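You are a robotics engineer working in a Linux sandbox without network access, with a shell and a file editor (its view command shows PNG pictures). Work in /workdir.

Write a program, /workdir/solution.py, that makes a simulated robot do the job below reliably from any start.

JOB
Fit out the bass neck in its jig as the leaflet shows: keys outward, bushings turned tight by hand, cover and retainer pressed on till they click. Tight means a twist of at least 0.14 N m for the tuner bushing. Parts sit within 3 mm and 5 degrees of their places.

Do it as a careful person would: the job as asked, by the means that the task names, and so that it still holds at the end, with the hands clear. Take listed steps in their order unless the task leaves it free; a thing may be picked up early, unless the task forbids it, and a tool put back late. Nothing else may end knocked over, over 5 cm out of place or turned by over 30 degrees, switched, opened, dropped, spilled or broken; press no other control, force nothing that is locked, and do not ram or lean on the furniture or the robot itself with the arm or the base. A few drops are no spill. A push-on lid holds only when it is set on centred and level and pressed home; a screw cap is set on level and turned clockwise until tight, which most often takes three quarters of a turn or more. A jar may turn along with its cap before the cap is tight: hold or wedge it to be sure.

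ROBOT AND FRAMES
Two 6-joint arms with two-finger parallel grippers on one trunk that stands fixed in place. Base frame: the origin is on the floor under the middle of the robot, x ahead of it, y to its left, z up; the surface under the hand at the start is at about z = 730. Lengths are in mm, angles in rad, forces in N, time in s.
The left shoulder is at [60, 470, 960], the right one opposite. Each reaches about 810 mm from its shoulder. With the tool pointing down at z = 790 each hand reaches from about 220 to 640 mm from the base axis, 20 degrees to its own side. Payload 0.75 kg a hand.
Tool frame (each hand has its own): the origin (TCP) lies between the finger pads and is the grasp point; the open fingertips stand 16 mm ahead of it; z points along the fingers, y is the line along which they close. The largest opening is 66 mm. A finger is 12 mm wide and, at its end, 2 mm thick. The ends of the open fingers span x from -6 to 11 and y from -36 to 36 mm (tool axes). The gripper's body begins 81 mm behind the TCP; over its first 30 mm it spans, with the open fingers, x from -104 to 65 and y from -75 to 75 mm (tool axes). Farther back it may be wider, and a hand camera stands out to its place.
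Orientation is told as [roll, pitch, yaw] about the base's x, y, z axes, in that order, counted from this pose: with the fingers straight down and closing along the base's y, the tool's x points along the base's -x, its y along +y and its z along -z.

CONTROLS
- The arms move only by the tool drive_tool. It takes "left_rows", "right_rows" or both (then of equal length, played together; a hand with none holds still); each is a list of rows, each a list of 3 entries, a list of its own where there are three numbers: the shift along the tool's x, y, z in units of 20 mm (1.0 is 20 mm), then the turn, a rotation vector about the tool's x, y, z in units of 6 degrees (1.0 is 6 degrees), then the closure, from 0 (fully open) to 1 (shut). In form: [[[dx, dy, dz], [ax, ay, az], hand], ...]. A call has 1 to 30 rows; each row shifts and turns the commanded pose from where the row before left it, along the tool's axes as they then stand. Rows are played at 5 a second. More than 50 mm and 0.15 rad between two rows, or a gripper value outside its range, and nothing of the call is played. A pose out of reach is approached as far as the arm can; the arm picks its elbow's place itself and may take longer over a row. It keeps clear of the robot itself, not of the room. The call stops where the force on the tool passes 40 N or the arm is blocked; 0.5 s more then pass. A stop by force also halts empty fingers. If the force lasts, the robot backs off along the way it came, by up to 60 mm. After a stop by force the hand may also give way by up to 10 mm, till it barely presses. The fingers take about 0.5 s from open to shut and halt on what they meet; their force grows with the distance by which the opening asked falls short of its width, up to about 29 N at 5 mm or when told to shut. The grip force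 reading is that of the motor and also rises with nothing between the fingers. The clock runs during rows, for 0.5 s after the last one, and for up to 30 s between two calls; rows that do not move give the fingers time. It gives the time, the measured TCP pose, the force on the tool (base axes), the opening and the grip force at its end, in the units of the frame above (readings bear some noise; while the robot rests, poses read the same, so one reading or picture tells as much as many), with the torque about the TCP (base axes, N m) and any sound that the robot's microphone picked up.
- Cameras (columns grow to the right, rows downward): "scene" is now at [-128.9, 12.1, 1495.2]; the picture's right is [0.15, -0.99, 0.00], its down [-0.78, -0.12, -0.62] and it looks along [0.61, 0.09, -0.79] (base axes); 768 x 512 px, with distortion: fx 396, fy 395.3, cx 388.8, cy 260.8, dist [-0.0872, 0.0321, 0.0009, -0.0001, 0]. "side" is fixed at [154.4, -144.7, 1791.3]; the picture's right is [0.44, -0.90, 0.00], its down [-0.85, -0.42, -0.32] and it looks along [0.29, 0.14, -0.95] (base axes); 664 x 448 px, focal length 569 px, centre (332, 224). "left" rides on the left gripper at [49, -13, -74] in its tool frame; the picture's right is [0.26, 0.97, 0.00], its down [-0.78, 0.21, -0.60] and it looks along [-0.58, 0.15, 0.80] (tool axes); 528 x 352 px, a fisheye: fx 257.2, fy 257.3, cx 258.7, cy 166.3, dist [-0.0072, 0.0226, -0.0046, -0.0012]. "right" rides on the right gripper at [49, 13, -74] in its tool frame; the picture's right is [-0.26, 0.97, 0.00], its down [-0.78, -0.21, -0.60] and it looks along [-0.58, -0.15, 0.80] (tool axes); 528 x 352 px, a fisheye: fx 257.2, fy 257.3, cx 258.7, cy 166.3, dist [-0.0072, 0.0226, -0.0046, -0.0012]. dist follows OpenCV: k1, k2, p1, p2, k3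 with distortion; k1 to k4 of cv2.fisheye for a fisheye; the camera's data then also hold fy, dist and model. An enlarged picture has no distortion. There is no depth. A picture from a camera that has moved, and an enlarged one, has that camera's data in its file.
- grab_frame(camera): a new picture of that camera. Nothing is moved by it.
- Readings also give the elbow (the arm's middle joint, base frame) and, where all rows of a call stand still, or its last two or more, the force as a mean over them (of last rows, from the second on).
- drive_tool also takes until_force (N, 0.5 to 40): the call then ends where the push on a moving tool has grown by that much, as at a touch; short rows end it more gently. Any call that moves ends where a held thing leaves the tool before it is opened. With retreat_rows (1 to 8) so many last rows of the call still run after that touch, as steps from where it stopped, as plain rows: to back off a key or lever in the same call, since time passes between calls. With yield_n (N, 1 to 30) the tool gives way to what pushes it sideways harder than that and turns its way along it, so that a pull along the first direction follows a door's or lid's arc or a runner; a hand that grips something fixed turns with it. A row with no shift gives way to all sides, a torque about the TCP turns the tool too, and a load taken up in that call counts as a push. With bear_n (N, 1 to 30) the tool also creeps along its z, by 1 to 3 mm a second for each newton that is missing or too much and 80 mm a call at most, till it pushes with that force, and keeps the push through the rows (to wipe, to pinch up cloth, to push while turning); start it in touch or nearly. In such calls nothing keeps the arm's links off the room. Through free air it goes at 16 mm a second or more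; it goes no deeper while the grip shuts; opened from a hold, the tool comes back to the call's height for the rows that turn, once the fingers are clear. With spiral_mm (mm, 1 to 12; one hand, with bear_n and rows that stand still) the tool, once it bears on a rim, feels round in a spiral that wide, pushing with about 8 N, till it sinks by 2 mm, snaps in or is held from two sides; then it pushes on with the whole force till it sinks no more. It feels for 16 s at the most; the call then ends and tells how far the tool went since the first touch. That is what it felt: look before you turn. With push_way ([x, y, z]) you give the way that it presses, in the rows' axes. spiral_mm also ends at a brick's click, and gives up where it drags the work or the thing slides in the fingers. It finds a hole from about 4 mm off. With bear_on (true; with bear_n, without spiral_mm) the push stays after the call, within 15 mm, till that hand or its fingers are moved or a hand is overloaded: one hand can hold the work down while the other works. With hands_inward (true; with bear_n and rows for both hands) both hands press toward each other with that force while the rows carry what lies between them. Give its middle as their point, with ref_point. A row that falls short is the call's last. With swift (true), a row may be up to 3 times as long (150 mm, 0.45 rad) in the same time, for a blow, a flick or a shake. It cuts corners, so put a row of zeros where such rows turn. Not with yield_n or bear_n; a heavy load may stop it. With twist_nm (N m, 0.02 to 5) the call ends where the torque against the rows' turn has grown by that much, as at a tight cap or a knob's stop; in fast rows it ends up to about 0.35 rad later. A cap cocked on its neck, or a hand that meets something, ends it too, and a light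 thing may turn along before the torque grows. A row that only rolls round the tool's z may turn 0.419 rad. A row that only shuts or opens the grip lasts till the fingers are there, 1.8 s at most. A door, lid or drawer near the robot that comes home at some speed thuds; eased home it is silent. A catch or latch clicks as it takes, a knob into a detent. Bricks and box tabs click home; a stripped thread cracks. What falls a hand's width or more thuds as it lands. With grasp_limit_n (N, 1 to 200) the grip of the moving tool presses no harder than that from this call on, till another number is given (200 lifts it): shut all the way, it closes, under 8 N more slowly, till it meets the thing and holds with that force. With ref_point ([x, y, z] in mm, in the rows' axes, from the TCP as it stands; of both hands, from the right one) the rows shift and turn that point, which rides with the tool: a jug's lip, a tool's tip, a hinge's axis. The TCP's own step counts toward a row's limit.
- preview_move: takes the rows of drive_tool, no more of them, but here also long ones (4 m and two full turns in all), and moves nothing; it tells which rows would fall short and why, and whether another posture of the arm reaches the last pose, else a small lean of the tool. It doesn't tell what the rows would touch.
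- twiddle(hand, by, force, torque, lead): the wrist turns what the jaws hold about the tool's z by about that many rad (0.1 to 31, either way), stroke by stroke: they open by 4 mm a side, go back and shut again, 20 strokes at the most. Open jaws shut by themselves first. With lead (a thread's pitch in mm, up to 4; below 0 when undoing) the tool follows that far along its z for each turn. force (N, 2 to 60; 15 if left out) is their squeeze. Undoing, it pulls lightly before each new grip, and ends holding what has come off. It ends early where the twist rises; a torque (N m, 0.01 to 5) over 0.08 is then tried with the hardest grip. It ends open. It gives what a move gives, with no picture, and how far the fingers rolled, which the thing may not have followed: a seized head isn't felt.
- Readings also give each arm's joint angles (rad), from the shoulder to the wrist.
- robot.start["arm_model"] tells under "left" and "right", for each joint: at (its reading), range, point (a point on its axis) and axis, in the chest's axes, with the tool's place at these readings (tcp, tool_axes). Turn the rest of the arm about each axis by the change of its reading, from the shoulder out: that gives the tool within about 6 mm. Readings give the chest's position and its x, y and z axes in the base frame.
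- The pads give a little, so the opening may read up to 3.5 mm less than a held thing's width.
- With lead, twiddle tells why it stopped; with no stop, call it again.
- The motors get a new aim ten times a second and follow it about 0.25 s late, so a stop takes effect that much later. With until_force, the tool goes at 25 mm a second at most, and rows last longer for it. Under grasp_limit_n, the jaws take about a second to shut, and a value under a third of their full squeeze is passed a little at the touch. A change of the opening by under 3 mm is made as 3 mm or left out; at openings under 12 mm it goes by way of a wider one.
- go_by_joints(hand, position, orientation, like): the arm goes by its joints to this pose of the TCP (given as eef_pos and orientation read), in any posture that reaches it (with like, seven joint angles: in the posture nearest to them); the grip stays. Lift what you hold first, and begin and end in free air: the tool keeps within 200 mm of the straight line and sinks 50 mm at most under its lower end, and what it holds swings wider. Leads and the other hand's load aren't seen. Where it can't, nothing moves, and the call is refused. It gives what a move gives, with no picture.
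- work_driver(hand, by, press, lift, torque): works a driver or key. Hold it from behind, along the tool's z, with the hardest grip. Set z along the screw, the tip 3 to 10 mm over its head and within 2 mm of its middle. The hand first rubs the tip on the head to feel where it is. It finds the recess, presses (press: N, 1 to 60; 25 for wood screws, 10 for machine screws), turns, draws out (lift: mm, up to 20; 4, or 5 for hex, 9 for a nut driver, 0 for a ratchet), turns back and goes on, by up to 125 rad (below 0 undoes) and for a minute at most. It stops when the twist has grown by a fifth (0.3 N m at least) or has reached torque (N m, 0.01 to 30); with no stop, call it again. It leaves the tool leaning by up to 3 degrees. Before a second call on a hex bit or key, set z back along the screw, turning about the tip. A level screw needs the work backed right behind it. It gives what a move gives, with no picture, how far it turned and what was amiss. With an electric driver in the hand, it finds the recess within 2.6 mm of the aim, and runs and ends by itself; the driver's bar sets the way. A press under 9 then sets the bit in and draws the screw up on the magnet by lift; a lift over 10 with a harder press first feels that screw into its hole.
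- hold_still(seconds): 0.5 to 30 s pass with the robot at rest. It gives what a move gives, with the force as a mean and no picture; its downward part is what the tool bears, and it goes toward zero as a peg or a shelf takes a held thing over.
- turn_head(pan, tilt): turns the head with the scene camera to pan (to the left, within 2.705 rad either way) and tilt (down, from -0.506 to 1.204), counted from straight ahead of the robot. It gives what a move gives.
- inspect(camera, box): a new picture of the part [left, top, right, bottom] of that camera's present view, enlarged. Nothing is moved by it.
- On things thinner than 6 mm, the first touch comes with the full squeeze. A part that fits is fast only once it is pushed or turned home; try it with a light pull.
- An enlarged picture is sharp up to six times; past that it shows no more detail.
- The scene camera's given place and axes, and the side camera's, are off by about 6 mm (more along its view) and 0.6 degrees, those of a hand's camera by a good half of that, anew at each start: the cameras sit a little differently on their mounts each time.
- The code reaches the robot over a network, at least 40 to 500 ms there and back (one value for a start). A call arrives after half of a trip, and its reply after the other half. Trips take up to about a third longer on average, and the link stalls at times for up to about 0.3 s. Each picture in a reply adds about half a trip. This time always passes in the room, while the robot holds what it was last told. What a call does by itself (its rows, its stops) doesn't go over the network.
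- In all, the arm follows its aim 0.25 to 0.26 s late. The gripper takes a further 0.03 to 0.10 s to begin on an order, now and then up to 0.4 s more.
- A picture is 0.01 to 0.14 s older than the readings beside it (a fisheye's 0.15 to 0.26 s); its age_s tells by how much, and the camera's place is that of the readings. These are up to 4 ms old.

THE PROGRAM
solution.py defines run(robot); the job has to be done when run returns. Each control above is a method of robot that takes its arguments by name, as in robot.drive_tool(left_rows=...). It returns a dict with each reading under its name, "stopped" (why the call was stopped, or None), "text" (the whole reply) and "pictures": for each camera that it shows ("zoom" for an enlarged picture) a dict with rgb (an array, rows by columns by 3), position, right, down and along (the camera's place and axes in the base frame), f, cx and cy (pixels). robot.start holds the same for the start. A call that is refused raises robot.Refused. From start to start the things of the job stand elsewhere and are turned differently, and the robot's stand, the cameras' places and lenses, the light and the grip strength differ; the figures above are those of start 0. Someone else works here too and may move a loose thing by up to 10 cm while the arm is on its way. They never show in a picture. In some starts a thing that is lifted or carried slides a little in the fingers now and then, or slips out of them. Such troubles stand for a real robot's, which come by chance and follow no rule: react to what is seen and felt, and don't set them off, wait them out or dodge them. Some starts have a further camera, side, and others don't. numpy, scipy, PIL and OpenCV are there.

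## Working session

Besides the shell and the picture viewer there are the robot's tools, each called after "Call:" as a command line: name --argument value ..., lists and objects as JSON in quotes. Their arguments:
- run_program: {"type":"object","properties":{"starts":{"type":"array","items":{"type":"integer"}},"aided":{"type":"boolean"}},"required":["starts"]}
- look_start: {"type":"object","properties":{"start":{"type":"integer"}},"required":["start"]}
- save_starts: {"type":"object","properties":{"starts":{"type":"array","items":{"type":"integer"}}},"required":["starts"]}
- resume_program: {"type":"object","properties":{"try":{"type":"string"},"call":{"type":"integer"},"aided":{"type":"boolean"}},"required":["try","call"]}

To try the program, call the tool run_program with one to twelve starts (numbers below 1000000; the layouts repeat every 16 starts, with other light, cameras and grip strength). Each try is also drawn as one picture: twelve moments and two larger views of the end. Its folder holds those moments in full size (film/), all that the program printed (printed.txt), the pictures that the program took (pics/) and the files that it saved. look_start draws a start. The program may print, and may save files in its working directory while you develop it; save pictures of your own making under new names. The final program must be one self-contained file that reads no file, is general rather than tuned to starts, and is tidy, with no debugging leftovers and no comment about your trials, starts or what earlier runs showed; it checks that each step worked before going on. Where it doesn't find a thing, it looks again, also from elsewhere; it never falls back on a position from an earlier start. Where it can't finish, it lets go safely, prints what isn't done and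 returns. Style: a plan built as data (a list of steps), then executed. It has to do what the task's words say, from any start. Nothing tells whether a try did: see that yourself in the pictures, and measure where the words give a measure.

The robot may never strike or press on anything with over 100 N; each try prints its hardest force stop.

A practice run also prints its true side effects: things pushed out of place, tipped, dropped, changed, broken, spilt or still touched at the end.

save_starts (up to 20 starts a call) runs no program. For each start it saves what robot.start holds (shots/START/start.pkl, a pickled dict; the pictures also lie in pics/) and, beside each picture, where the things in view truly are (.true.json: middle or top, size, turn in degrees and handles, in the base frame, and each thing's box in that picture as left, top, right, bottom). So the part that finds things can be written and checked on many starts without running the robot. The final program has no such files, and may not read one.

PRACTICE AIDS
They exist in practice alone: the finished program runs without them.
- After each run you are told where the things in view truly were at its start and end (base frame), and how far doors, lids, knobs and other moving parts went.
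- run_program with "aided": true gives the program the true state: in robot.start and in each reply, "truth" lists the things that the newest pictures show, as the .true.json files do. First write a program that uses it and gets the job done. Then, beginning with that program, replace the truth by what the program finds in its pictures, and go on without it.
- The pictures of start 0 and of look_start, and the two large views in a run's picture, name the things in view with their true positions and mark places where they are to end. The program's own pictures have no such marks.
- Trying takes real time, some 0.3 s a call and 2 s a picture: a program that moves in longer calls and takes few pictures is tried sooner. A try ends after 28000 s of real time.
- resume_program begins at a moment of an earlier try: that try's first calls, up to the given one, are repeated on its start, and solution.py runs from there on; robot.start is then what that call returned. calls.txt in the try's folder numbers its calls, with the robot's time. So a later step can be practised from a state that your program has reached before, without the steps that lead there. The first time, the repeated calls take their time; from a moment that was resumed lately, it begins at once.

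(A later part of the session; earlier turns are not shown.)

```bash
cd /workdir; cat src/l_spanner.py src/m_job.py src/n_run.py; cat dev/harness.py
```

```text
# ------------------------------------------------------------------- bushings

HEX_WIDTH, SIXTH = 18.9, np.pi / 3
HEX_TIPS, CLEAR_WIDTH, TIGHT = FACE_Z + WASHER_Z + 2.0, 34.0, 0.25


class Spanner:
    """A hand that works on the bushing on one post, swinging about the post's axis."""

    def __init__(self, cell, arm, goal):
        self.cell, self.arm, self.post = cell, arm, goal[:2, 3]
        yaws = np.arange(-180, 360, 10) * DEG
        for tilt, steps in [(0, 18), (0, 12), (0, 6)] + [(tilt, 6) for tilt in range(4, 41, 4)]:
            self.tilt = tilt * DEG
            tools = np.array([self.tool(yaw) for yaw in yaws])
            costs = arm.strain(tools)
            for k in np.flatnonzero(np.isfinite(costs)):
                if cell.room(shifted(tools[k], 25 * Z), CLEAR_WIDTH, cap=4.0) < 3:
                    costs[k] = np.inf
            sums = np.lib.stride_tricks.sliding_window_view(costs, steps + 1).sum(1)
            if np.isfinite(sums.min()):
                self.end, self.start = yaws[np.argmin(sums)], yaws[np.argmin(sums) + steps]
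                return
        raise Trouble("a post is out of reach")

    def tool(self, yaw, height=HEX_TIPS, lead=None):
        """The fingertips are at this height beside the post; upright, they turn by the wrist alone."""
        lead = (6.0 if self.tilt else 0.0) if lead is None else lead
        return tool_at((*self.post, height), yaw, self.tilt) @ at(-lead, 0, -TIP[2])

    def path(self, first, last, step=0.14):
        return [self.arm.joints(self.tool(yaw)) for yaw in np.linspace(first, last, int(abs(last - first) / step) + 2)[1:]]

    def come_over(self, T, width):
        self.arm.closure = 1 - width / OPENING
        self.cell.travel(self.arm, shifted(T, 28 * Z))

    def jiggle(self, yaw):
        """Push the washer under a loose bushing to and fro, so that the bushing's tube can drop through it."""
        arm = self.arm
        arm.phase += 2.4
        middle = (self.start + self.end) / 2 + 0.4 * (self.start - self.end) * np.sin(arm.phase)
        T = self.tool(middle + wrap(yaw - middle, SIXTH), FACE_Z + 2.9 * np.sin(self.tilt), 6.0 if self.tilt else 3.7)
        self.come_over(T, CLEAR_WIDTH)
        arm.settle(shifted(T, 5 * Z), 1.0, 3)
        arm.follow(arm.line(shifted(T, -0.5 * Z), 3), pushing(2))
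        arm.grip(24.5)
        ahead = np.cross(T[:3, 1], Z)
        stops = [4.5 * (-1) ** k * T[:3, 1] + np.sin(arm.phase + k) * ahead for k in range(7)] + [np.zeros(3)]
        arm.follow([arm.joints(shifted(T, stop)) for stop in np.repeat(stops, 3, 0)], pushing(2))
        arm.grip(CLEAR_WIDTH)
        arm.move(shifted(T, 32 * Z), 9)

    def twist(self):
        """The torque that the wrist feels against a clockwise turn."""
        return -self.arm.moment @ tool_reading(self.arm.reply, self.arm.hand)[:3, 2]

    def tighten(self, yaw):
        """Run the bushing down stroke by stroke, and go on in small steps once it resists."""
        arm, turned, snug = self.arm, 0.0, False
        yaw = self.start - (self.start - yaw) % SIXTH
        self.come_over(self.tool(yaw), CLEAR_WIDTH)
        arm.settle(self.tool(yaw), 1.0, 4)
        trim = arm.trim.copy()
        for _ in range(50):
            first, twists = yaw, []
            if not snug:
                snug = arm.follow(self.path(yaw, self.end), pushing(2.5 * (turned < np.pi)), 0, twist_nm=0.13)
                yaw = self.end + wrap(yaw_of(arm.tool @ pose(DOWN)) - self.end) if snug else self.end
            while snug and yaw > self.end + DEG:
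                arm.trim, yaw = trim.copy(), max(yaw - 4 * DEG, self.end)
                arm.follow([arm.joints(self.tool(yaw))], width=0)
                twists.append(self.twist())
                if len(twists) > 1 and min(twists[-2:]) > TIGHT and abs(arm.width + 1 - HEX_WIDTH) < 1.2:
                    arm.grip(CLEAR_WIDTH)
                    return arm.move(shifted(arm.tool, 30 * Z), 9)
            snug = snug and (len(twists) < 8 or max(twists[-4:]) > 0.13)
            turned += (first - yaw) * (abs(arm.width + 1 - HEX_WIDTH) < 1.2)
            if turned > 7 * 2 * np.pi:
                break
            arm.trim, back = trim.copy(), self.path(yaw, self.start)
            arm.follow(back, width=CLEAR_WIDTH)
            trim += 0.4 * np.clip(back[-1] - arm.q, -0.008, 0.008)
            yaw, miss = self.start, gap(self.tool(self.start), arm.tool)
            arm.trim = trim.copy()
            if length(miss[:2]) > 2.5 or not -1.4 < miss[2] < 1.8:
                arm.settle(self.tool(yaw), 1.0, 4)
                trim = arm.trim.copy()
        arm.grip(CLEAR_WIDTH)
        arm.move(shifted(arm.tool, 30 * Z), 9)
        raise Trouble("a bushing does not get tight")
# -------------------------------------------------------------------- the job

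POCKETS = [at(JIG_X + x, y, POCKET_Z, 0 if x > 0 else np.pi) for x, y in HOLES]
NECK_HOME, HEADSTOCK = at(JIG_X, 0, NECK_Z), np.array([0, -255.0, 0])
ASSEMBLY = joined([(SHAPES["neck"], NECK_HOME)] + [(SHAPES["tuner"], T) for T in POCKETS])
SIDINGS = [(x, y, 0) for y in range(-365, -466, -20) for x in range(10, 231, 22)] + [(228, -120, 0), (228, -70, 0)]


def covered(points):
    """Whether any of these points lies under or close beside the neck and its tuners once they are in the jig."""
    return min(ASSEMBLY.clearance(ring(points[:, :2], z), 20.0).min() for z in (21.0, 35.0)) < 8


class Fitter(Hands):
    """The steps of the leaflet. Each raises Trouble unless it is seen to have worked."""

    def __init__(self, robot):
        super().__init__(robot)
        self.threaded, self.clicks_due = None, {}

    def recover(self, lost):
        """Let go with both hands, and look for a part that is lost."""
        for arm in self.arms.values():
            if not arm.parked:
                with contextlib.suppress(Trouble, self.robot.Refused):
                    self.let_go(arm)
        self.allow_drift(1.2)
        if lost:
            self.threaded = None
            with contextlib.suppress(Trouble, self.robot.Refused):
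                self.refind(lost)

    def accept(self, arm, part, goal, shift, tilt=90):
        """Count a part as fitted once it is seen at its goal."""
        self.see(arm, part, spread(3, 3, 8, 8))
        miss = gap(goal, part.T)
        if length(miss[:3]) > shift or length(miss[3:5]) > tilt * DEG:
            raise Trouble(f"the {part.kind} does not sit right")
        part.fitted = True

    def vacant(self, kind, goals):
        taken = [part.T[:2, 3] for part in self.parts(kind, True)]
        return [T for T in goals if all(length(T[:2, 3] - place) > 20 for place in taken)]

    def clear_jig(self):
        """Move aside the parts that the keys or the neck would cover."""
        for _ in range(8):
            part = next((thing for thing in self.things if thing.kind in LOOSE and thing.kind != "tuner" and not thing.fitted
                         and covered(apply(thing.T, thing.shape.corners))), None)
            if part is None:
                return
            if not part.sure:
                self.examine(part.kind, part.centre * (1, 1, 0))
                continue
            spots = [T for T in self.roomy(SIDINGS, part) if not covered(ring(circle(30, *T[:2, 3]), 0))]
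            arm, _, goal = self.bring(part.kind, [T @ rest for T in spots[:4] for rest in KINDS[part.kind].rests[:12]])
            self.set_down(arm, goal)
        raise Trouble("the jig is not clear")

    def fit_tuner(self):
        arm, part, goal = self.bring("tuner", self.vacant("tuner", POCKETS))
        self.seat(arm, goal, PLATE_Z - POCKET_Z, 2.3)
        arm.follow(arm.line(self.holding_at(arm, goal), 2), pushing(3))
        self.release(arm, goal, spread(0.5, 1.5, 3, 1.5))
        self.accept(arm, part, goal, 1.5, 3.5)

    def fit_neck(self):
        """One hand holds the neck where it balances; the other's camera watches the holes meet the posts."""
        arm, neck, goal = self.bring("neck", [NECK_HOME])
        head, rim = apply(goal, HEADSTOCK), POCKET_Z + POST_TOP - NECK_Z
        watcher, T = self.vantage(head + 50 * Z, 70, 0, -15, [other for other in self.arms.values() if other is not arm], 45)
        watcher.closure, watcher.parked = 0.0, False
        self.cross(watcher, T)
        self.bearings(watcher, head, 300, neck)

        def watch():
            self.check_hold(arm, apply(neck.T, HEADSTOCK + HEAD_Z * Z), watcher, 300)
            return apply(neck.T, HEADSTOCK) - head

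        arm.move(self.holding_at(arm, pose(goal[:3, :3], neck.T[:3, 3] * (1, 1, 0)), NECK_Z + rim + 16), 8)
        self.check_hold(arm, size=340)
        arm.follow(arm.paced([arm.q, *arm.line(self.holding_at(arm, goal, rim + 16), 30)], 12))
        watch()
        for attempt in range(5):
            arm.settle(self.holding_at(arm, goal, rim + 7), 1.2, 3, apply(self.belief[neck], HEADSTOCK))
            if length(watch()[:2]) < 2.0:
                arm.move(self.holding_at(arm, goal, rim - 13), 3)
                if watch()[2] < rim - 5:
                    break
                arm.move(shifted(arm.tool, 24 * Z), 4)
        else:
            raise Trouble("the neck does not go over the posts")
        arm.move(self.holding_at(arm, goal, 2), 3)
        for attempt in range(6):
            if watch()[2] < 1.2:
                break
            arm.stir(self.holding_at(arm, goal), 1.5 + 0.4 * attempt, pushing(4))
        self.release(arm, goal, about(head, goal, (0.7, 0.7, 2, 0.3, 0.5, 0.1)))
        self.bearings(arm, neck.centre, 340)
        for swing in (-70, 70, 0):
            self.visit(head + HEAD_Z * Z, 70, swing, 0, arms=[watcher], size=300)
        if max(length(apply(neck.T, end) - apply(goal, end)) / most for end, most in ((HEADSTOCK, 1.6), (290 * Y, 3.0))) > 1:
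            raise Trouble("the neck does not sit right")
        neck.fitted = True

    def posts(self, kind, height, turns):
        """The poses at this height on the posts that have no part of this kind yet."""
        return self.vacant(kind, [at(*tuner.T[:2, 3], height, turn) for tuner in self.parts("tuner", True) for turn in turns])

    def slide_on(self, arm, goal, height):
        """Put the held part over its post and down to so high above the goal, as far as the fingers allow."""
        part = arm.held
        self.seat(arm, goal, POCKET_Z + POST_TOP - goal[2, 3], 3.0, 2.5)
        height = max(height, self.free_rise(arm, goal))
        for attempt in range(5):
            arm.move(self.holding_at(arm, goal, max(height, part.T[2, 3] - goal[2, 3] - 12) - 0.7), 3)
            above = part.T[2, 3] - goal[2, 3]
            if above < height + 2 + 0.5 * attempt:
                return
            if arm.force[2] > 3:
                arm.stir(self.holding_at(arm, goal, above - 2), 1.5, pushing(1))
        raise Trouble(f"the {part.kind} sticks on its post")

    def fit_washer(self):
        arm, part, goal = self.bring("washer", self.posts("washer", FACE_Z, [0]))
        self.slide_on(arm, goal, 0.0)
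        self.release(arm, goal, spread(1.0, 0.5, 1, 1))
        self.accept(arm, part, goal, 2.8)

    def height_of(self, arm, part, goal):
        """How far a bushing is seen to stand above its goal."""
        part.put(pose(rz(yaw_of(part.T)), goal[:3, 3] + 5 * Z), spread(0.4, 4, 1, 15))
        self.see(arm, part)
        return part.T[2, 3] - goal[2, 3]

    def fit_bushing(self):
        """Put a bushing on a post, unless one is loose there already, and turn it tight."""
        if self.threaded is None:
            arm, part, goal = self.bring("bushing", self.posts("bushing", FACE_Z + WASHER_Z - TUBE_Z, TURNS[:4]))
            self.slide_on(arm, goal, TUBE_Z + 0.5)
            self.release(arm, shifted(goal, 7.5 * Z), spread(0.4, 3, 1, 10))
            self.threaded = arm, part, goal
        arm, part, goal = self.threaded
        spanner = Spanner(self, arm, goal)
        for attempt in itertools.count():
            if self.height_of(arm, part, goal) < 6.5:
                break
            if attempt == 8:
                raise Trouble("a bushing does not pass its washer")
            spanner.jiggle(yaw_of(part.T))
        spanner.tighten(yaw_of(part.T))
        if self.height_of(arm, part, goal) > 1.8:
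            raise Trouble("a bushing is not down on its washer")
        part.fitted, self.threaded = True, None

    def insert(self, kind, homes, rim, sink):
        """Put a part into its hole in the neck, whose rim it meets so high above its home."""
        arm, part, goal = self.bring(kind, [self.neck.T @ T for T in homes])
        self.seat(arm, goal, rim, sink)
        arm.follow(arm.line(self.holding_at(arm, goal, self.free_rise(arm, goal)), 2), pushing(3))
        self.release(arm, goal, spread(0.4, 1.5, 2, 1))
        return arm, part, goal

    def fit_nut(self):
        homes = [at(0, NUT_Y, SLOT_Z, turn) for turn in (0, np.pi)]
        self.accept(*self.insert("nut", homes, BOARD_Z - SLOT_Z, 3.5), 2.0, 4.5)

    def click_in(self, kind, home, rim):
        clicks = self.clicks_due.setdefault(kind, self.clicks + 1)
        arm, part, goal = self.insert(kind, [home], rim, 3.0)
        self.see(arm, part, spread(3, 3, 8, 8))
        if length(gap(goal, part.T)[:3] * (1, 1, 0.4)) > 2:
            raise Trouble(f"the {kind} is not in its hole")
        arm = self.press(part, clicks)
        if self.clicks < clicks:
            raise Trouble(f"the {kind} does not click")
        part.put(goal, spread(0.4, 1, 1, 1))
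        self.accept(arm, part, goal, 2.5)

    def fit_cover(self):
        self.click_in("cover", at(0, COVER_Y, HEAD_Z - TAB_Z), TAB_Z)

    def fit_retainer(self):
        self.click_in("retainer", at(*RETAINER_XY, HEAD_Z - PIN_Z), PIN_Z)
# ------------------------------------------------------------------- the plan

PLAN = ([("find the jig, the neck and the parts", Fitter.survey), ("clear the jig", Fitter.clear_jig)]
        + [(f"set tuner {k} in its pocket, key outward", Fitter.fit_tuner) for k in range(1, 6)]
        + [("lay the neck over the posts", Fitter.fit_neck)]
        + [(f"put washer {k} on its post", Fitter.fit_washer) for k in range(1, 6)]
        + [(f"turn bushing {k} tight", Fitter.fit_bushing) for k in range(1, 6)]
        + [("set the nut in its slot", Fitter.fit_nut),
           ("press the cover on", Fitter.fit_cover),
           ("press the retainer on", Fitter.fit_retainer)])
ATTEMPTS = 5


def carry_out(fitter, name, step):
    """Try a step till it has worked, letting go after each failure."""
    for _ in range(ATTEMPTS):
        fitter.allow_drift(0.3)
        try:
            step(fitter)
            return True
        except (Trouble, fitter.robot.Refused) as trouble:
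            print(f"Could not {name}: {trouble}.")
            fitter.recover(getattr(trouble, "lost", None))
    return False


def run(robot):
    fitter = Fitter(robot)
    undone = list(itertools.dropwhile(lambda step: carry_out(fitter, *step), PLAN))
    with contextlib.suppress(Trouble, robot.Refused):
        fitter.park_both()
    print("Not done: " + "; ".join(name for name, _ in undone) + "." if undone else "The neck is fitted out.")
# ------------------------------------------------------------ dev harness
import pickle, os, sys, time, types
np.set_printoptions(precision=2,suppress=True,linewidth=200)
class Proxy:
    def __init__(s,robot): s.robot=robot; s.start=robot.start; s.Refused=robot.Refused; s.calls=0; s.truth=robot.start.get('truth'); s.t=robot.start['t']
    def __getattr__(s,name):
        f=getattr(s.robot,name)
        def call(**k):
            r=f(**k); s.calls+=1; s.last=r; s.truth=r.get('truth') or s.truth; s.t=r.get('t',s.t)
            if name in('inspect','grab_frame'): p=next(iter(r['pictures'].values())); s.picture={**p,'rgb':cv2.imencode('.png',np.asarray(p['rgb']))[1]}
            for line in r['text'].split('\n'):
                if any(w in line.lower() for w in ('sound','click','thud','crack','heard')): print('   [%d] %s'%(s.calls,line[:200]))
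            return r
        return call
class _P(pickle.Pickler):
    def persistent_id(s,o):
        if isinstance(o,Proxy): return ('robot',)
        if isinstance(o,Shape):
            for k,v in SHAPES.items():
                if v is o: return ('shape',k)
        if isinstance(o,(type,types.FunctionType)) and globals().get(o.__name__) is o and o.__module__==Shape.__module__: return ('g',o.__name__)
class _U(pickle.Unpickler):
    def persistent_load(s,p): return s.robot if p[0]=='robot' else SHAPES[p[1]] if p[0]=='shape' else globals()[p[1]]
def checkpoint(cell,name,**extra):
    rb=cell.robot
    with open(f'state_{name}.pkl','wb') as f: _P(f).dump((cell,extra,rb.calls,rb.start,rb.truth))
    print(f'-- checkpoint {name} call {rb.calls} t {rb.t}')
def restore(robot,path):
    with open(path,'rb') as f:
        u=_U(f); u.robot=robot; cell,extra,robot.calls,robot.start,robot.truth=u.load()
    for a in cell.arms.values():
        if a.trim.ndim==2: a.trim=np.zeros(6); a.synced=True
        a.phase=getattr(a,'phase',0.); a.clicks=getattr(a,'clicks',0); a.oriented=getattr(a,'oriented',True)
    if not hasattr(cell,'leads'):
        cell.leads=[]; cell.kit_place=None; cell.neck=cell.things[[t.kind for t in cell.things].index('neck')]
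        for t in cell.things: t.sure=True
    cell.threaded=getattr(cell,'threaded',None); cell.clicks_due=getattr(cell,'clicks_due',{}); cell.white=getattr(cell,'white',np.full(3,205.,np.float32))
    return cell,extra
def drive(robot,steps=None,state=None,attempts=5):
    import traceback
    global ATTEMPTS; ATTEMPTS=attempts
    rb=Proxy(robot); f=restore(rb,'/workdir/runs/'+state)[0] if state else Fitter(rb); done=[]
    try:
        for k in steps or range(len(PLAN)):
            print(f'#### step {k} {PLAN[k][0]} call {rb.calls} t {rb.t}')
            if not carry_out(f,*PLAN[k]): print(f'!! gave up at step {k} call {rb.calls}'); break
            checkpoint(f,str(k)); done.append(f'{k}:{rb.calls}')
        f.park_both()
    except Exception: print('!! '+traceback.format_exc()[-700:])
    print('== done',*done[-3:],'t',rb.t)
_recover=Fitter.recover
def _rec(s,lost):
    print(f'!!   at call {s.robot.calls}'); _recover(s,lost); checkpoint(s,f'r{s.robot.calls}')
Fitter.recover=_rec
def dots(view,items,txt=None):
    im=view.rgb[...,::-1].copy()
    for shape,T,others in items:
        t=Trace(view,shape,T,others,most=1200)
        if not len(t.uv): continue
        for u,q in zip(t.uv,t.support()):
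            cv2.circle(im,(int(u[0]*16),int(u[1]*16)),10,(255,255,0) if q>.4 else (0,0,255),-1,cv2.LINE_AA,4)
    if txt: cv2.putText(im,txt,(5,15),0,.5,(0,255,255))
    return im
def shot(cell,view,txt=''):
    items=[(t.shape,t.T,[(o.shape,o.T) for o in cell.things if o is not t]) for t in cell.things]
    cv2.imwrite(f'ov_{cell.robot.calls:04d}.jpg',dots(view,items,f'{cell.robot.calls} {txt}'),[1,88])
def six(g): return '['+' '.join('%.2f'%v for v in g[:3])+' | '+' '.join('%.1f'%(v/DEG) for v in g[3:])+']'
def truth_list(rb,n):
    out=[]
    for t in (rb.truth['things'] if isinstance(rb.truth,dict) else rb.truth):
        c=np.array(t['centre'])-(n[0],n[1],740); z=t['foot_top_z'][0]-740; y=t['yaw']*DEG; k=t['name'].split()[-1]
        if k=='tuner': y+=np.pi/2; c=c-rz(y)@(21.3,-6.8,0)
        if k in('nut','neck'): y+=np.pi/2
        out.append((k,at(c[0],c[1],z,y),t))
    return out
def truth_setup(cell):
    rb=cell.robot; things=rb.truth['things'] if isinstance(rb.truth,dict) else rb.truth
    cell.n=n=[t['centre'] for t in things if 'neck' in t['name']][0][:2]
    for a in cell.arms.values(): a.stand(inv(at(n[0],n[1],740)))
    for k,T,t in truth_list(rb,n):
        if t['tilt']<3: cell.things.append(Thing(k,cell.belief,T,spread(1,.1,.1,.3 if k=='neck' else 3)))
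def traced(cls,name,show):
    f=getattr(cls,name)
    def g(s,*a,**k):
        pre=show(s,None,True,*a,**k); r=f(s,*a,**k); show(s,(r,pre),False,*a,**k); return r
    setattr(cls,name,g)
_line=[]
def _measure(s,r,before,view,thing,*a,**k):
    if before: return thing.T.copy()
    f,T0=r
    if f.span>120 or thing.kind not in('kit','neck'): _line.append(f'{thing.kind}:{f.score:.2f}/{f.span:.0f}'+('' if f.found else '!')+(' d'+six(gap(T0,thing.T)) if thing.kind!='kit' and length(gap(T0,thing.T)*[1,1,1,30,30,30])>.8 else ''))
    s._view=view
    if k.get('shape'): s._in=1; _look(s,None,False,view.arm); _line.clear()
def _look(s,r,before,arm,*a,**k):
    if before: _line.clear(); s._in=getattr(s,'_in',0)+1; return
    s._in-=1
    if not s._in:
        print(f'  [{s.robot.calls}] look {arm.hand[0]}',*_line); shot(s,s._view); v=s._view; del s._view
        pickle.dump(dict(T=v.T,blind=np.packbits(v.blind),pic=s.robot.picture,things=[(t.kind,t.T,t.sure,t.fitted) for t in s.things]),open(f'view_{s.robot.calls:04d}.pkl','wb'))
def _examine(s,r,before,kind,foot):
    if before: return time.process_time(),s.robot.calls,list(s.things)
    new=[t for t in s.things if t not in r[1][2]]
    print(f'[{s.robot.calls}] examine {kind}',foot.round(),'->',[(t.kind,t.T[:3,3].round(1),'up',t.T[2,:3].round(2),round(yaw_of(t.T)/DEG)) for t in new],_line[-1:],f'calls {s.robot.calls-r[1][1]} cpu {time.process_time()-r[1][0]:.1f}')
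    if hasattr(s,'_view'): shot(s,s._view,'examined'); del s._view
def _survey(s,r,before):
    if before: return time.process_time()
    print(f'[{s.robot.calls}] t={s.robot.t} survey cpu {time.process_time()-r[1]:.0f} neck',six(gap(np.eye(4),s.neck.T)))
    for k in LOOSE: print('    ',k,*[f'{l.worth:.0f}{"*" if l.thing else ""}@({l.foot[0]:.0f},{l.foot[1]:.0f},{l.foot[2]:.0f})' +(f't{np.degrees(np.arccos(np.clip(l.T[2,2],-1,1))):.0f}' if l.T[2,2]<.99 else '') for l in s.leads if l.kind==k])
def _settle(s,r,before,T,*a,**k):
    if before: return s.robot.calls
    print(f'  [{s.robot.calls}] settle {s.robot.calls-r[1]}x',gap(T,s.tool)[:3])
def _move(s,r,before,T,*a,**k):
    if not before: print(f'  [{s.robot.calls}] move',gap(T,s.tool)[:3],'F',s.force)
def _follow(s,r,before,path,wrench=0.,*a,**k):
    if not before and (np.any(wrench) or a or 'width' in k): print(f'  [{s.robot.calls}] push',gap(s.place_of(path[-1]),s.tool)[:3],'F',s.force,'w',s.width,'Mz %.2f'%(-s.moment@tool_reading(s.reply,s.hand)[:3,2]),'STOP' if r[0] else '')
def _grip(s,r,before,w,*a,**k):
    if not before: print(f'  [{s.robot.calls}] grip {w:.0f} ->',s.width,s.reply[s.hand+'_finger_force'])
def _plan(s,r,before,*a,**k):
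    if before: return time.process_time()
    c=r[0]; U=s.part.T@c.grip; V=c.goal@c.grip; tl=lambda U:round(angle_between(U[:3,2],-Z)/DEG*np.sign(-U[2,0]))
    print(f'[{s.cell.robot.calls}] t={s.cell.robot.t} plan {s.part.kind} {c.arm.hand} final={c.final} from',s.part.T[:3,3].round(),'to',c.goal[:3,3].round(),f'tilt {tl(U)} {tl(V)} w={c.pinch.width} d={c.pinch.depth} cpu {time.process_time()-r[1]:.1f}')
for _c,_n,_f in ((Cell,'measure',_measure),(Cell,'look',_look),(Cell,'bearings',_look),(Scout,'examine',_examine),(Scout,'survey',_survey),(Arm,'settle',_settle),(Arm,'move',_move),(Arm,'follow',_follow),(Arm,'grip',_grip),(Planner,'plan',_plan)): traced(_c,_n,_f)
PLAN[0]=(PLAN[0][0],Fitter.survey)
import builtins
_log=[]
def print(*a,**k):
    if not _log: _log.append(open('log.txt','w',buffering=1))
    builtins.print(*a,**k,file=_log[0])
    if str(a[0]).startswith(('==','!!','Could not','Not done','The neck')): builtins.print(*a,**k)
```

```bash
cd /workdir; cat src/j_survey.py; cat src/f_belief.py
```

```text
# ------------------------------------------------------------- finding things

# The kinds of loose parts, with about the area in square millimetres that each shows.
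LOOSE = {"tuner": 1100, "washer": 250, "bushing": 185, "nut": 300, "cover": 450, "retainer": 150}
LEANS = [rz(2 * np.pi * k / n) @ ry(tilt * DEG) @ Z for tilt, n in ((18, 6), (36, 10)) for k in range(n)]
TILES = [np.array([x, y, 0.0]) for x in (-35, 115, 265, 415) for y in range(-540, 461, 200)]
TILE_HALF, TILE_PIXELS, MAT_HEIGHT = (80, 105), np.array([64, 43]), 740.0


class Chart:
    """The edges of a view by their direction, laid out on a level grid a little above a point."""

    def __init__(self, view, foot, half, pixel, margin):
        self.view, self.centre, self.pixel = view, foot + 8 * Z, pixel
        self.half, self.margin = (np.array(half) / pixel).astype(int), int(margin / pixel)
        dx, dy = (cv2.Sobel(view.image, -1, *order) / 8 for order in ((1, 0), (0, 1)))
        xx, yy, xy = (dx * dx).sum(2), (dy * dy).sum(2), (dx * dy).sum(2)
        contrast = ((xx + yy) / 2 + np.hypot((xx - yy) / 2, xy)) / (2.5 + 0.05 * view.image.mean(2)) ** 2
        strength, angle = view.gate * contrast / (1 + contrast), np.arctan2(2 * xy, xx - yy)
        xs, ys = (np.arange(-n, n + 1) * pixel for n in self.half + self.margin)
        uv = view.project(self.centre + np.stack(np.meshgrid(xs, ys, 0.0, indexing="ij"), -1)[:, :, 0])
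        slack = np.ones((1 + 2 * int(0.6 * pixel * view.f[0] / length(view.eye - self.centre) + 0.5),) * 2)
        maps = np.array([view.sample(uv, cv2.dilate(strength * np.maximum(np.cos(angle - k * np.pi / 4), 0) ** 2, slack))
                         for k in range(8)])
        self.maps = (maps - 0.6 * maps.mean(0)) * view.within(uv)

    def scores(self, shape, T):
        """How well the edges fit a shape at T, for each shift on the grid; both main directions have to fit."""
        trace, eye = Trace(self.view, shape, T, most=90), self.view.eye
        rays = apply(T, trace.points) - eye
        cells = (eye + rays * (self.centre[2] - eye[2]) / rays[:, 2:] - self.centre)[:, :2] / self.pixel
        cells = np.clip(cells.round().astype(int) + self.margin, 0, 2 * self.margin)
        doubled = (trace.normals @ (1, 1j)) ** 2
        turns = (np.angle(doubled) * 4 / np.pi).round().astype(int) % 8
        crosswise = ((doubled * np.conj(doubled @ trace.span)).real < 0).astype(int)
        totals, (rows, columns) = np.zeros((2, *(2 * self.half + 1)), np.float32), 2 * self.half + 1
        for (i, j), k, half, span in zip(cells, turns, crosswise, trace.span):
            cv2.scaleAdd(self.maps[k, i:i + rows, j:j + columns], span, totals[half], totals[half])
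        means = totals / (np.bincount(crosswise, trace.span, 2)[:, None, None] + 1e-6).astype(np.float32)
        return 0.7 * means.min(0) + 0.3 * means.max(0)

    def best(self, shape, poses, count, least):
        """The best places for a shape in one of these poses, each with its score."""
        scores = np.array([self.scores(shape, T) for T in poses])
        top = scores.max(0)
        peaks = np.argwhere((top >= cv2.dilate(top, np.ones((13, 13)))) & (top > least))
        return [(top[i, j], shifted(poses[scores[:, i, j].argmax()], np.r_[((i, j) - self.half) * self.pixel, 0]))
                for i, j in sorted(peaks, key=lambda peak: -top[tuple(peak)])[:count]]


def outlines(view, shape, foot, half):
    """The best places for a large shape that lies flat near a point."""
    middle = shape.rows[:, :3].mean(0) * (1, 1, 0)
    poses = [at(*foot, turn) @ at(*-middle) for turn in np.arange(0, 360, 1.5) * DEG]
    return [T for _, T in Chart(view, foot, half, 4.0, 600).best(shape, poses, 3, 0.0)]


def narrowed(views, shape, T, cov, known=()):
    """A shape's fit to several views, one after the other."""
    backed = span = 0.0
    for view in views:
        fit = match(view, shape, T, cov + spread(0.2, 0.2, 0.02, 0.02), known)
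        if fit.score > 0.4 and fit.span > 150:
            drive = (fit.information + np.linalg.inv(3 * cov)) @ gap(T, fit.T)
            cov = np.linalg.inv(np.linalg.inv(cov) + fit.information)
            T = nudged(T, cov @ drive)
        backed, span = backed + fit.score * fit.span, span + fit.span
    return Fit(T, np.linalg.inv(cov), backed / (span + 1e-9), span)


def turnings(kind, up, foot):
    """Poses of a shape that rests at a point, turned all round in steps that suit its size."""
    shape = SHAPES[kind]
    period = 2 * np.pi / (KINDS[kind].folds if abs(up[2]) == 1 else 1)
    count = int(np.ceil(period / np.clip(4 / shape.radius, 3 * DEG, 20 * DEG)))
    return [at(*foot, period * k / count) @ resting(shape, up) for k in range(count)]


def square(size):
    return np.ones((2 * int(size / 2) + 1,) * 2, np.uint8)


def shades(view):
    """How grey and how black each pixel is, as the parts look from afar."""
    logs = np.log(view.image + 14)
    tint = logs - logs.mean(2, keepdims=True)
    return (1 / (1 + ((tint * tint).sum(2) / 0.15 ** 2) ** 3),
            (tint[..., 0] > tint[..., 1]) / (1 + (view.image.max(2) / 55) ** 8))


def sift(view, foot):
    """Keep only the edges beside grey or black."""
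    scale = view.f[0] / length(view.eye - foot)
    odd = cv2.erode(np.maximum(*shades(view)).astype(np.float32), np.ones((int(0.5 * scale + 1),) * 2))
    view.gate = cv2.dilate(odd, np.ones((2 * int(1.2 * scale + 0.5) + 1,) * 2))


def explain(view, known):
    """Make a view blind to the edges of known things."""
    for shape, T in known:
        trace = Trace(view, shape, T, [other for other in known if other[1] is not T], 4000)
        along = trace.normals[:, ::-1] * (1, -1) * trace.scale[:, None] * shape.step * 0.6
        cv2.polylines(view.blind, np.stack([trace.uv - along, trace.uv + along], 1).round().astype(np.int32), False, 1, 3)


def foot_of(shape, T):
    """The point under a shape's middle at the height of its lowest corner."""
    return np.r_[apply(T, shape.middle)[:2], apply(T, shape.corners)[:, 2].min()]


def grounded(kind, T, eye, known):
    """A part seen at T, moved along the line of sight on to what bears it; and whether that is level there."""
    shape = SHAPES[kind]
    middle, foot = apply(T, shape.middle), foot_of(shape, T)[2]
    levels = [place[2, 3] + top for other, place in known if other is SHAPES["neck"] for top in (BOARD_Z, HEAD_Z)]
    for level in sorted(levels + [PLATE_Z, POCKET_Z, 0.0, TABLE_Z] + [8.0] * (kind == "washer"), reverse=True):
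        shift = (eye - middle) * (level - foot) / (eye - middle)[2]
        under = np.r_[(middle + shift)[:2], level - 0.5]
        if any(other.inside(apply(inv(place), [under]))[0] for other, place in known):
            break
    return shifted(T, shift), np.abs(under[[0, 0, 1, 1]] - MAT).min() > 0.7 * shape.radius


class Sighting:
    """A part that a picture may show; worth is the length of its edges that is found beyond chance."""

    def __init__(self, kind, view, fit, cov, level):
        self.kind, self.shape, self.view, self.cov, self.level = kind, SHAPES[kind], view, cov, level
        self.thing = None
        self.take(fit)

    def take(self, fit):
        self.T, self.score, self.worth = fit.T, fit.score, (fit.score - 0.25) * fit.span * (1 + 0.15 * self.level)
        self.foot = foot_of(self.shape, fit.T)


def sightings(view, foot, half, kinds, known, thorough):
    """What a sifted view may show of parts round a point: upright ones, or with more thoroughness
    also lying and then leaning ones."""
    chart = Chart(view, foot, half, 1.0, 70)
    if (chart.maps.max(0)[55:-55, 55:-55] > 0.4).sum() < 60:
        return []
    found = []
    for kind in kinds:
        shape, lies = SHAPES[kind], KINDS[kind].lies[:None if thorough else 1]
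        leans = LEANS[:0 if thorough < 2 else None]
        guesses = [(*guess, k < len(lies)) for k, up in enumerate(lies + leans)
                   for guess in chart.best(shape, turnings(kind, up, foot), 6, 0.22)]
        for _, T, rests in sorted(guesses, key=lambda guess: -guess[0] - 0.03 * guess[2])[:12 + 6 * thorough]:
            T, level = grounded(kind, T, view.eye, known)
            middle, level = apply(T, shape.middle), level and rests
            cov = about(middle, T, (1.5, 1.5, 0.2, 0.4, 0.4, 6) if level else (2, 2, 4, 6, 6, 6))
            if middle[0] > MAT[0] - 25:
                fit = refine(view, shape, T, T, 3 * cov, known, (3.0, 2.0, 1.0))
                found.append(Sighting(kind, view, fit, cov, level))
    return found


def patches(view, foot, half, known, wanted):
    """Grey or black patches that nothing known accounts for, each taken for the likeliest kind of part."""
    scale, odd = view.f[0] / length(view.eye - foot), np.maximum(*shades(view)) > 0.5
    for shape, T in known:
        for _, _, corners in shape.solids[2 * (shape is SHAPES["kit"]):]:
            view.blank(apply(T, corners))
    odd = (odd & (cv2.dilate(view.blind, square(3 * scale)) == 0)).astype(np.uint8)
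    odd = cv2.morphologyEx(cv2.morphologyEx(odd, cv2.MORPH_CLOSE, square(scale)), cv2.MORPH_OPEN, square(2.5 * scale))
    count, labels = cv2.connectedComponents(cv2.dilate(odd, square(8 * scale)))
    found = []
    for rows, columns in (np.nonzero((labels == k) & (odd > 0)) for k in range(1, count)):
        area, black = len(rows) / scale ** 2, np.median(view.image[rows, columns].max(1)) < 60
        kind = min(LOOSE, key=lambda kind: abs(np.log(area / LOOSE[kind])) - 0.5 * (black and kind == "cover") - (kind in wanted))
        shape, ray = SHAPES[kind], view.T[:3, :3] @ np.r_[((columns.mean(), rows.mean()) - view.c) / view.f, 1]
        middle = view.eye + ray * (0.5 * shape.middle[2] - view.eye[2]) / ray[2]
        if area > 60 and (np.abs(middle - foot)[:2] < half).all() and middle[0] > MAT[0]:
            fit = Fit(at(*(middle - shape.middle)[:2], 0), None, 0.5, min(1.3 * area, 200))
            found.append(Sighting(kind, view, fit, spread(5, 5, 5, 5), False))
    return found


def distinct(seen, least):
    """The best of these sightings, each with edges of its own."""
    kept = []
    for one in sorted(seen, key=lambda one: -one.worth):
        if one.worth > least:
            eye = one.view.eye
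            points = apply(one.T, one.shape.showing(apply(inv(one.T), eye))[::3, :3])
            taken = [other.shape.hides(apply(inv(other.T), points + (points - eye) * 0.2), apply(inv(other.T), eye), 1.5)
                     for other in kept]
            if np.sum(taken, 0).astype(bool).mean() < 0.3:
                kept.append(one)
    return kept


class Scout(Cell):
    """Finding the kit and its parts. Leads are sightings that no hand's camera has confirmed yet."""

    def __init__(self, robot):
        super().__init__(robot)
        self.leads, self.neck, self.white = [], None, None

    def known(self):
        return [(thing.shape, thing.T) for thing in self.things if thing.sure or thing.kind not in LOOSE]

    def forget(self, things):
        for thing in things:
            self.things.remove(thing)
            self.belief.forget(thing)

    def kit_fit(self, views, T, cov):
        return narrowed(views, self.kit.shape, T, cov, [(shape, T @ place) for shape, place in self.known()[1:]])

    def overview(self):
        """Find the kit with the head's camera; gives the whole picture and its enlarged tiles in the kit's frame,
        with their colours set so that the jig's plate is a light grey."""
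        anchor = self.neck if self.neck and self.neck.fitted else self.kit
        for pan, tilt in ((0.0, 0.95), (0.3, 0.85), (-0.3, 0.85)):
            self.robot.turn_head(pan=pan, tilt=tilt)
            whole = View(self.robot.grab_frame(camera="scene")["pictures"]["scene"])
            places = outlines(whole, anchor.shape, np.array([500, 0, MAT_HEIGHT + anchor.T[2, 3]]), (350, 450))
            fit = max((self.kit_fit([whole], T @ inv(anchor.T), spread(8, 8, 0.8, 1.5)) for T in places),
                      key=lambda fit: fit.score)
            if fit.score > 0.45:
                break
        else:
            raise Trouble("the jig is not seen")
        views = [whole]
        for foot in TILES:
            middle = np.clip(whole.project(apply(fit.T, foot + 8 * Z)), TILE_PIXELS, whole.size - TILE_PIXELS)
            box = np.r_[middle - TILE_PIXELS, middle + TILE_PIXELS].round().astype(int)
            views.append(View(self.robot.inspect(camera="scene", box=box.tolist())["pictures"]["zoom"]))
        T = self.kit_fit(views + views, fit.T, spread(4, 6, 0.6, 0.6)).T
        upright = rot(np.cross(T[:3, 2], Z))
        self.place_kit(pose(upright @ T[:3, :3], whole.eye + upright @ (T[:3, 3] - whole.eye)))
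        for view in views:
            view.T = inv(T) @ view.T
        if self.white is None:
            self.white = np.median(whole.sample(whole.project([(JIG_X, y, PLATE_Z) for y in range(-320, -190, 5)])), 0)
        for view in views:
            view.image *= 205 / self.white
        return views

    def place_kit(self, T):
        """Tell the arms where the kit stands, unless they know that already."""
        if self.kit_place is None or length(gap(self.kit_place, T) * (1, 1, 0, 0, 0, 400)) > 4:
            self.kit_place = T
            for arm in self.arms.values():
                arm.start_over(inv(T))

    def place_neck(self, views):
        shape = SHAPES["neck"]
        fits = [narrowed(views, shape, T, about(apply(T, shape.middle), T, (4, 4, 0.02, 0.003, 0.01, 1)), self.known()[:1])
                for T in outlines(views[0], shape, np.zeros(3), (160, 160))]
        fit = max(fits, key=lambda fit: fit.score)
        if fit.score < 0.45:
            raise Trouble("the neck is not seen lying flat")
        cov = spread(0.5, 0.1, 0.02, 0.1)
        if self.neck is None:
            self.neck = Thing("neck", self.belief, fit.T, cov)
            self.things.append(self.neck)
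        self.neck.put(at(*fit.T[:2, 3], 0, yaw_of(fit.T)), cov)
        self.neck.sure = True

    def survey(self):
        """Park the arms and find anew where the loose parts lie."""
        self.park_both()
        views = self.overview()
        self.forget([thing for thing in self.things if thing.kind in LOOSE and not thing.fitted])
        if self.neck is None or not self.neck.fitted:
            self.place_neck(views)
        known, seen = self.known(), []
        for view, foot in zip(views[1:], TILES):
            for corners in [LEAFLET] + [apply(self.neck.T, solid[2]) for solid in self.neck.shape.solids]:
                view.blank(corners)
            sift(view, foot)
            explain(view, known)
            seen += sightings(view, foot, TILE_HALF, list(filter(self.missing, LOOSE)), known, 0)
        seen = distinct(seen, 12)
        known += [(one.shape, one.T) for one in seen if one.worth > 45]
        wanted = [kind for kind in LOOSE if sum(one.kind == kind and one.worth > 45 for one in seen) < self.missing(kind)]
        for view, foot in zip(views[1:], TILES):
            seen += patches(view, foot, TILE_HALF, known, wanted)
        seen = distinct(seen, 12)
        self.leads = seen
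        for kind in LOOSE:
            for one in [one for one in seen if one.kind == kind and one.worth > 35][:self.missing(kind)]:
                one.thing = Thing(kind, self.belief, one.T, one.cov)
                self.things.append(one.thing)
        for arm in self.arms.values():
            if not arm.oriented:
                self.orient(arm)

    def missing(self, kind):
        return KINDS[kind].count - len(self.parts(kind, True))

    def examine(self, kind, foot):
        """Look closely at a place, and put what is seen there in place of what was supposed."""
        known, views = self.known(), []
        for swing, tilt in ((0, -10), (75, 15)):
            views.append(self.visit(foot + 10 * Z, 60 + 0.6 * SHAPES[kind].radius, swing, tilt))
            explain(views[-1], known)
            if len(views) == 1:
                seen = sorted(sightings(views[0], foot, (15, 15), [kind], known, 1), key=lambda one: -one.worth)
                if seen and seen[0].level and seen[0].score > 0.55 and seen[0].worth > 80 and not any(
                        one.worth > 0.75 * seen[0].worth and abs(one.T[2, 2] - seen[0].T[2, 2]) > 0.1 for one in seen):
                    break
        else:
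            for kinds in ([kind], LOOSE):
                seen = [one for view in views for one in sightings(view, foot, (25, 25), kinds, known, 2)]
                seen = sorted(seen, key=lambda one: -one.worth)[:12]
                for one in seen:
                    one.take(narrowed(views, one.shape, one.T, one.cov, known))
                seen = sorted([one for one in seen if one.score > 0.45 and one.worth > 100], key=lambda one: -one.worth)
                if seen and seen[0].score > 0.55:
                    break
        spots = [foot] + [one.foot for one in seen[:1]]
        spent = [lead for lead in self.leads if min(length((lead.foot - spot)[:2]) for spot in spots) < 12]
        self.leads = [lead for lead in self.leads if lead not in spent]
        self.forget([lead.thing for lead in spent if lead.thing])
        for one in seen[:1]:
            part = Thing(one.kind, self.belief, one.T, one.cov * (1.0 if one.level else 0.1))
            self.things.append(part)
            self.aim_view(views[-1])
            part.sure = self.measure(views[-1], part).found
            if part.sure:
                return part
            self.forget([part])

    def refind(self, part):
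        """Look anew where a part was last; if it is gone from there, no loose part is trusted any more."""
        part.sure = False
        T = grounded(part.kind, part.T, part.centre + 1000 * Z, self.known())[0]
        try:
            found = part is not self.neck and self.examine(part.kind, foot_of(part.shape, T))
        finally:
            self.forget([part] * (part in self.things and part is not self.neck))
        if not found or found.kind != part.kind:
            self.leads = []
            for thing in self.things:
                thing.sure = thing.fitted

    def sweep(self):
        """Search the table with the hands' cameras."""
        known, seen = self.known(), []
        kinds = [kind for kind in LOOSE if len(self.parts(kind)) < self.missing(kind)]
        for foot in TILES[:18]:
            with contextlib.suppress(Trouble):
                view = self.visit(foot, 130, 0, -20, size=None)
                view.blank(LEAFLET)
                explain(view, known)
                seen += sightings(view, foot, TILE_HALF, kinds, known, 1)
        self.leads += distinct(seen, 12)

    def find(self, kind):
        """A loose part of this kind that a hand's camera has confirmed."""
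        for search, tries in ((None, 1), (self.survey, 6), (self.sweep, 10)):
            if search:
                search()
            for k in range(tries + 1):
                for part in reversed(self.parts(kind)):
                    if part.sure:
                        return part
                if self.leads and k < tries:
                    lead = max(self.leads, key=lambda lead: lead.worth * (5 if lead.kind == kind else 0.1 if lead.thing else 1))
                    self.examine(lead.kind, lead.foot)
        raise Trouble(f"no {kind} is found")
# -------------------------------------------------------------------- belief


class Belief:
    """Poses and errors, six numbers each, that are estimated together by a Kalman filter."""

    def __init__(self):
        self.values, self.slots, self.cov = {}, {}, np.zeros((0, 0))

    def __getitem__(self, key):
        return self.values[key]

    def set(self, key, value, cov):
        if key not in self.slots:
            self.slots[key] = slice(len(self.cov), len(self.cov) + 6)
            self.cov = np.pad(self.cov, (0, 6))
        self.values[key] = np.array(value, float)
        self.fade(key, 0.0, cov)

    def forget(self, key):
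        gone = np.r_[self.slots.pop(key)]
        del self.values[key]
        self.cov = np.delete(np.delete(self.cov, gone, 0), gone, 1)
        self.slots = {key: slice(6 * k, 6 * k + 6) for k, key in enumerate(self.slots)}

    def fade(self, key, kept, cov):
        """Keep only a share of what is known about an entry, and add new doubt."""
        slot = self.slots[key]
        self.cov[slot] *= kept
        self.cov[:, slot] *= kept
        self.cov[slot, slot] += cov

    def matrix(self, slopes):
        H = np.zeros((6, len(self.cov)))
        for key, slope in slopes.items():
            H[:, self.slots[key]] = slope
        return H

    def doubt(self, slopes):
        """The covariance of a twist that depends on the entries by these slopes."""
        H = self.matrix(slopes)
        return H @ self.cov @ H.T

    def learn(self, slopes, information, drive):
        H = self.matrix(slopes)
        gain = self.cov @ H.T @ np.linalg.inv(np.eye(6) + information @ H @ self.cov @ H.T)
        change = gain @ drive
        self.cov = self.cov - gain @ information @ H @ self.cov
        self.cov = (self.cov + self.cov.T) / 2
        for key, slot in self.slots.items():
            value = self.values[key]
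            self.values[key] = nudged(value, change[slot]) if value.ndim == 2 else value + change[slot]
```

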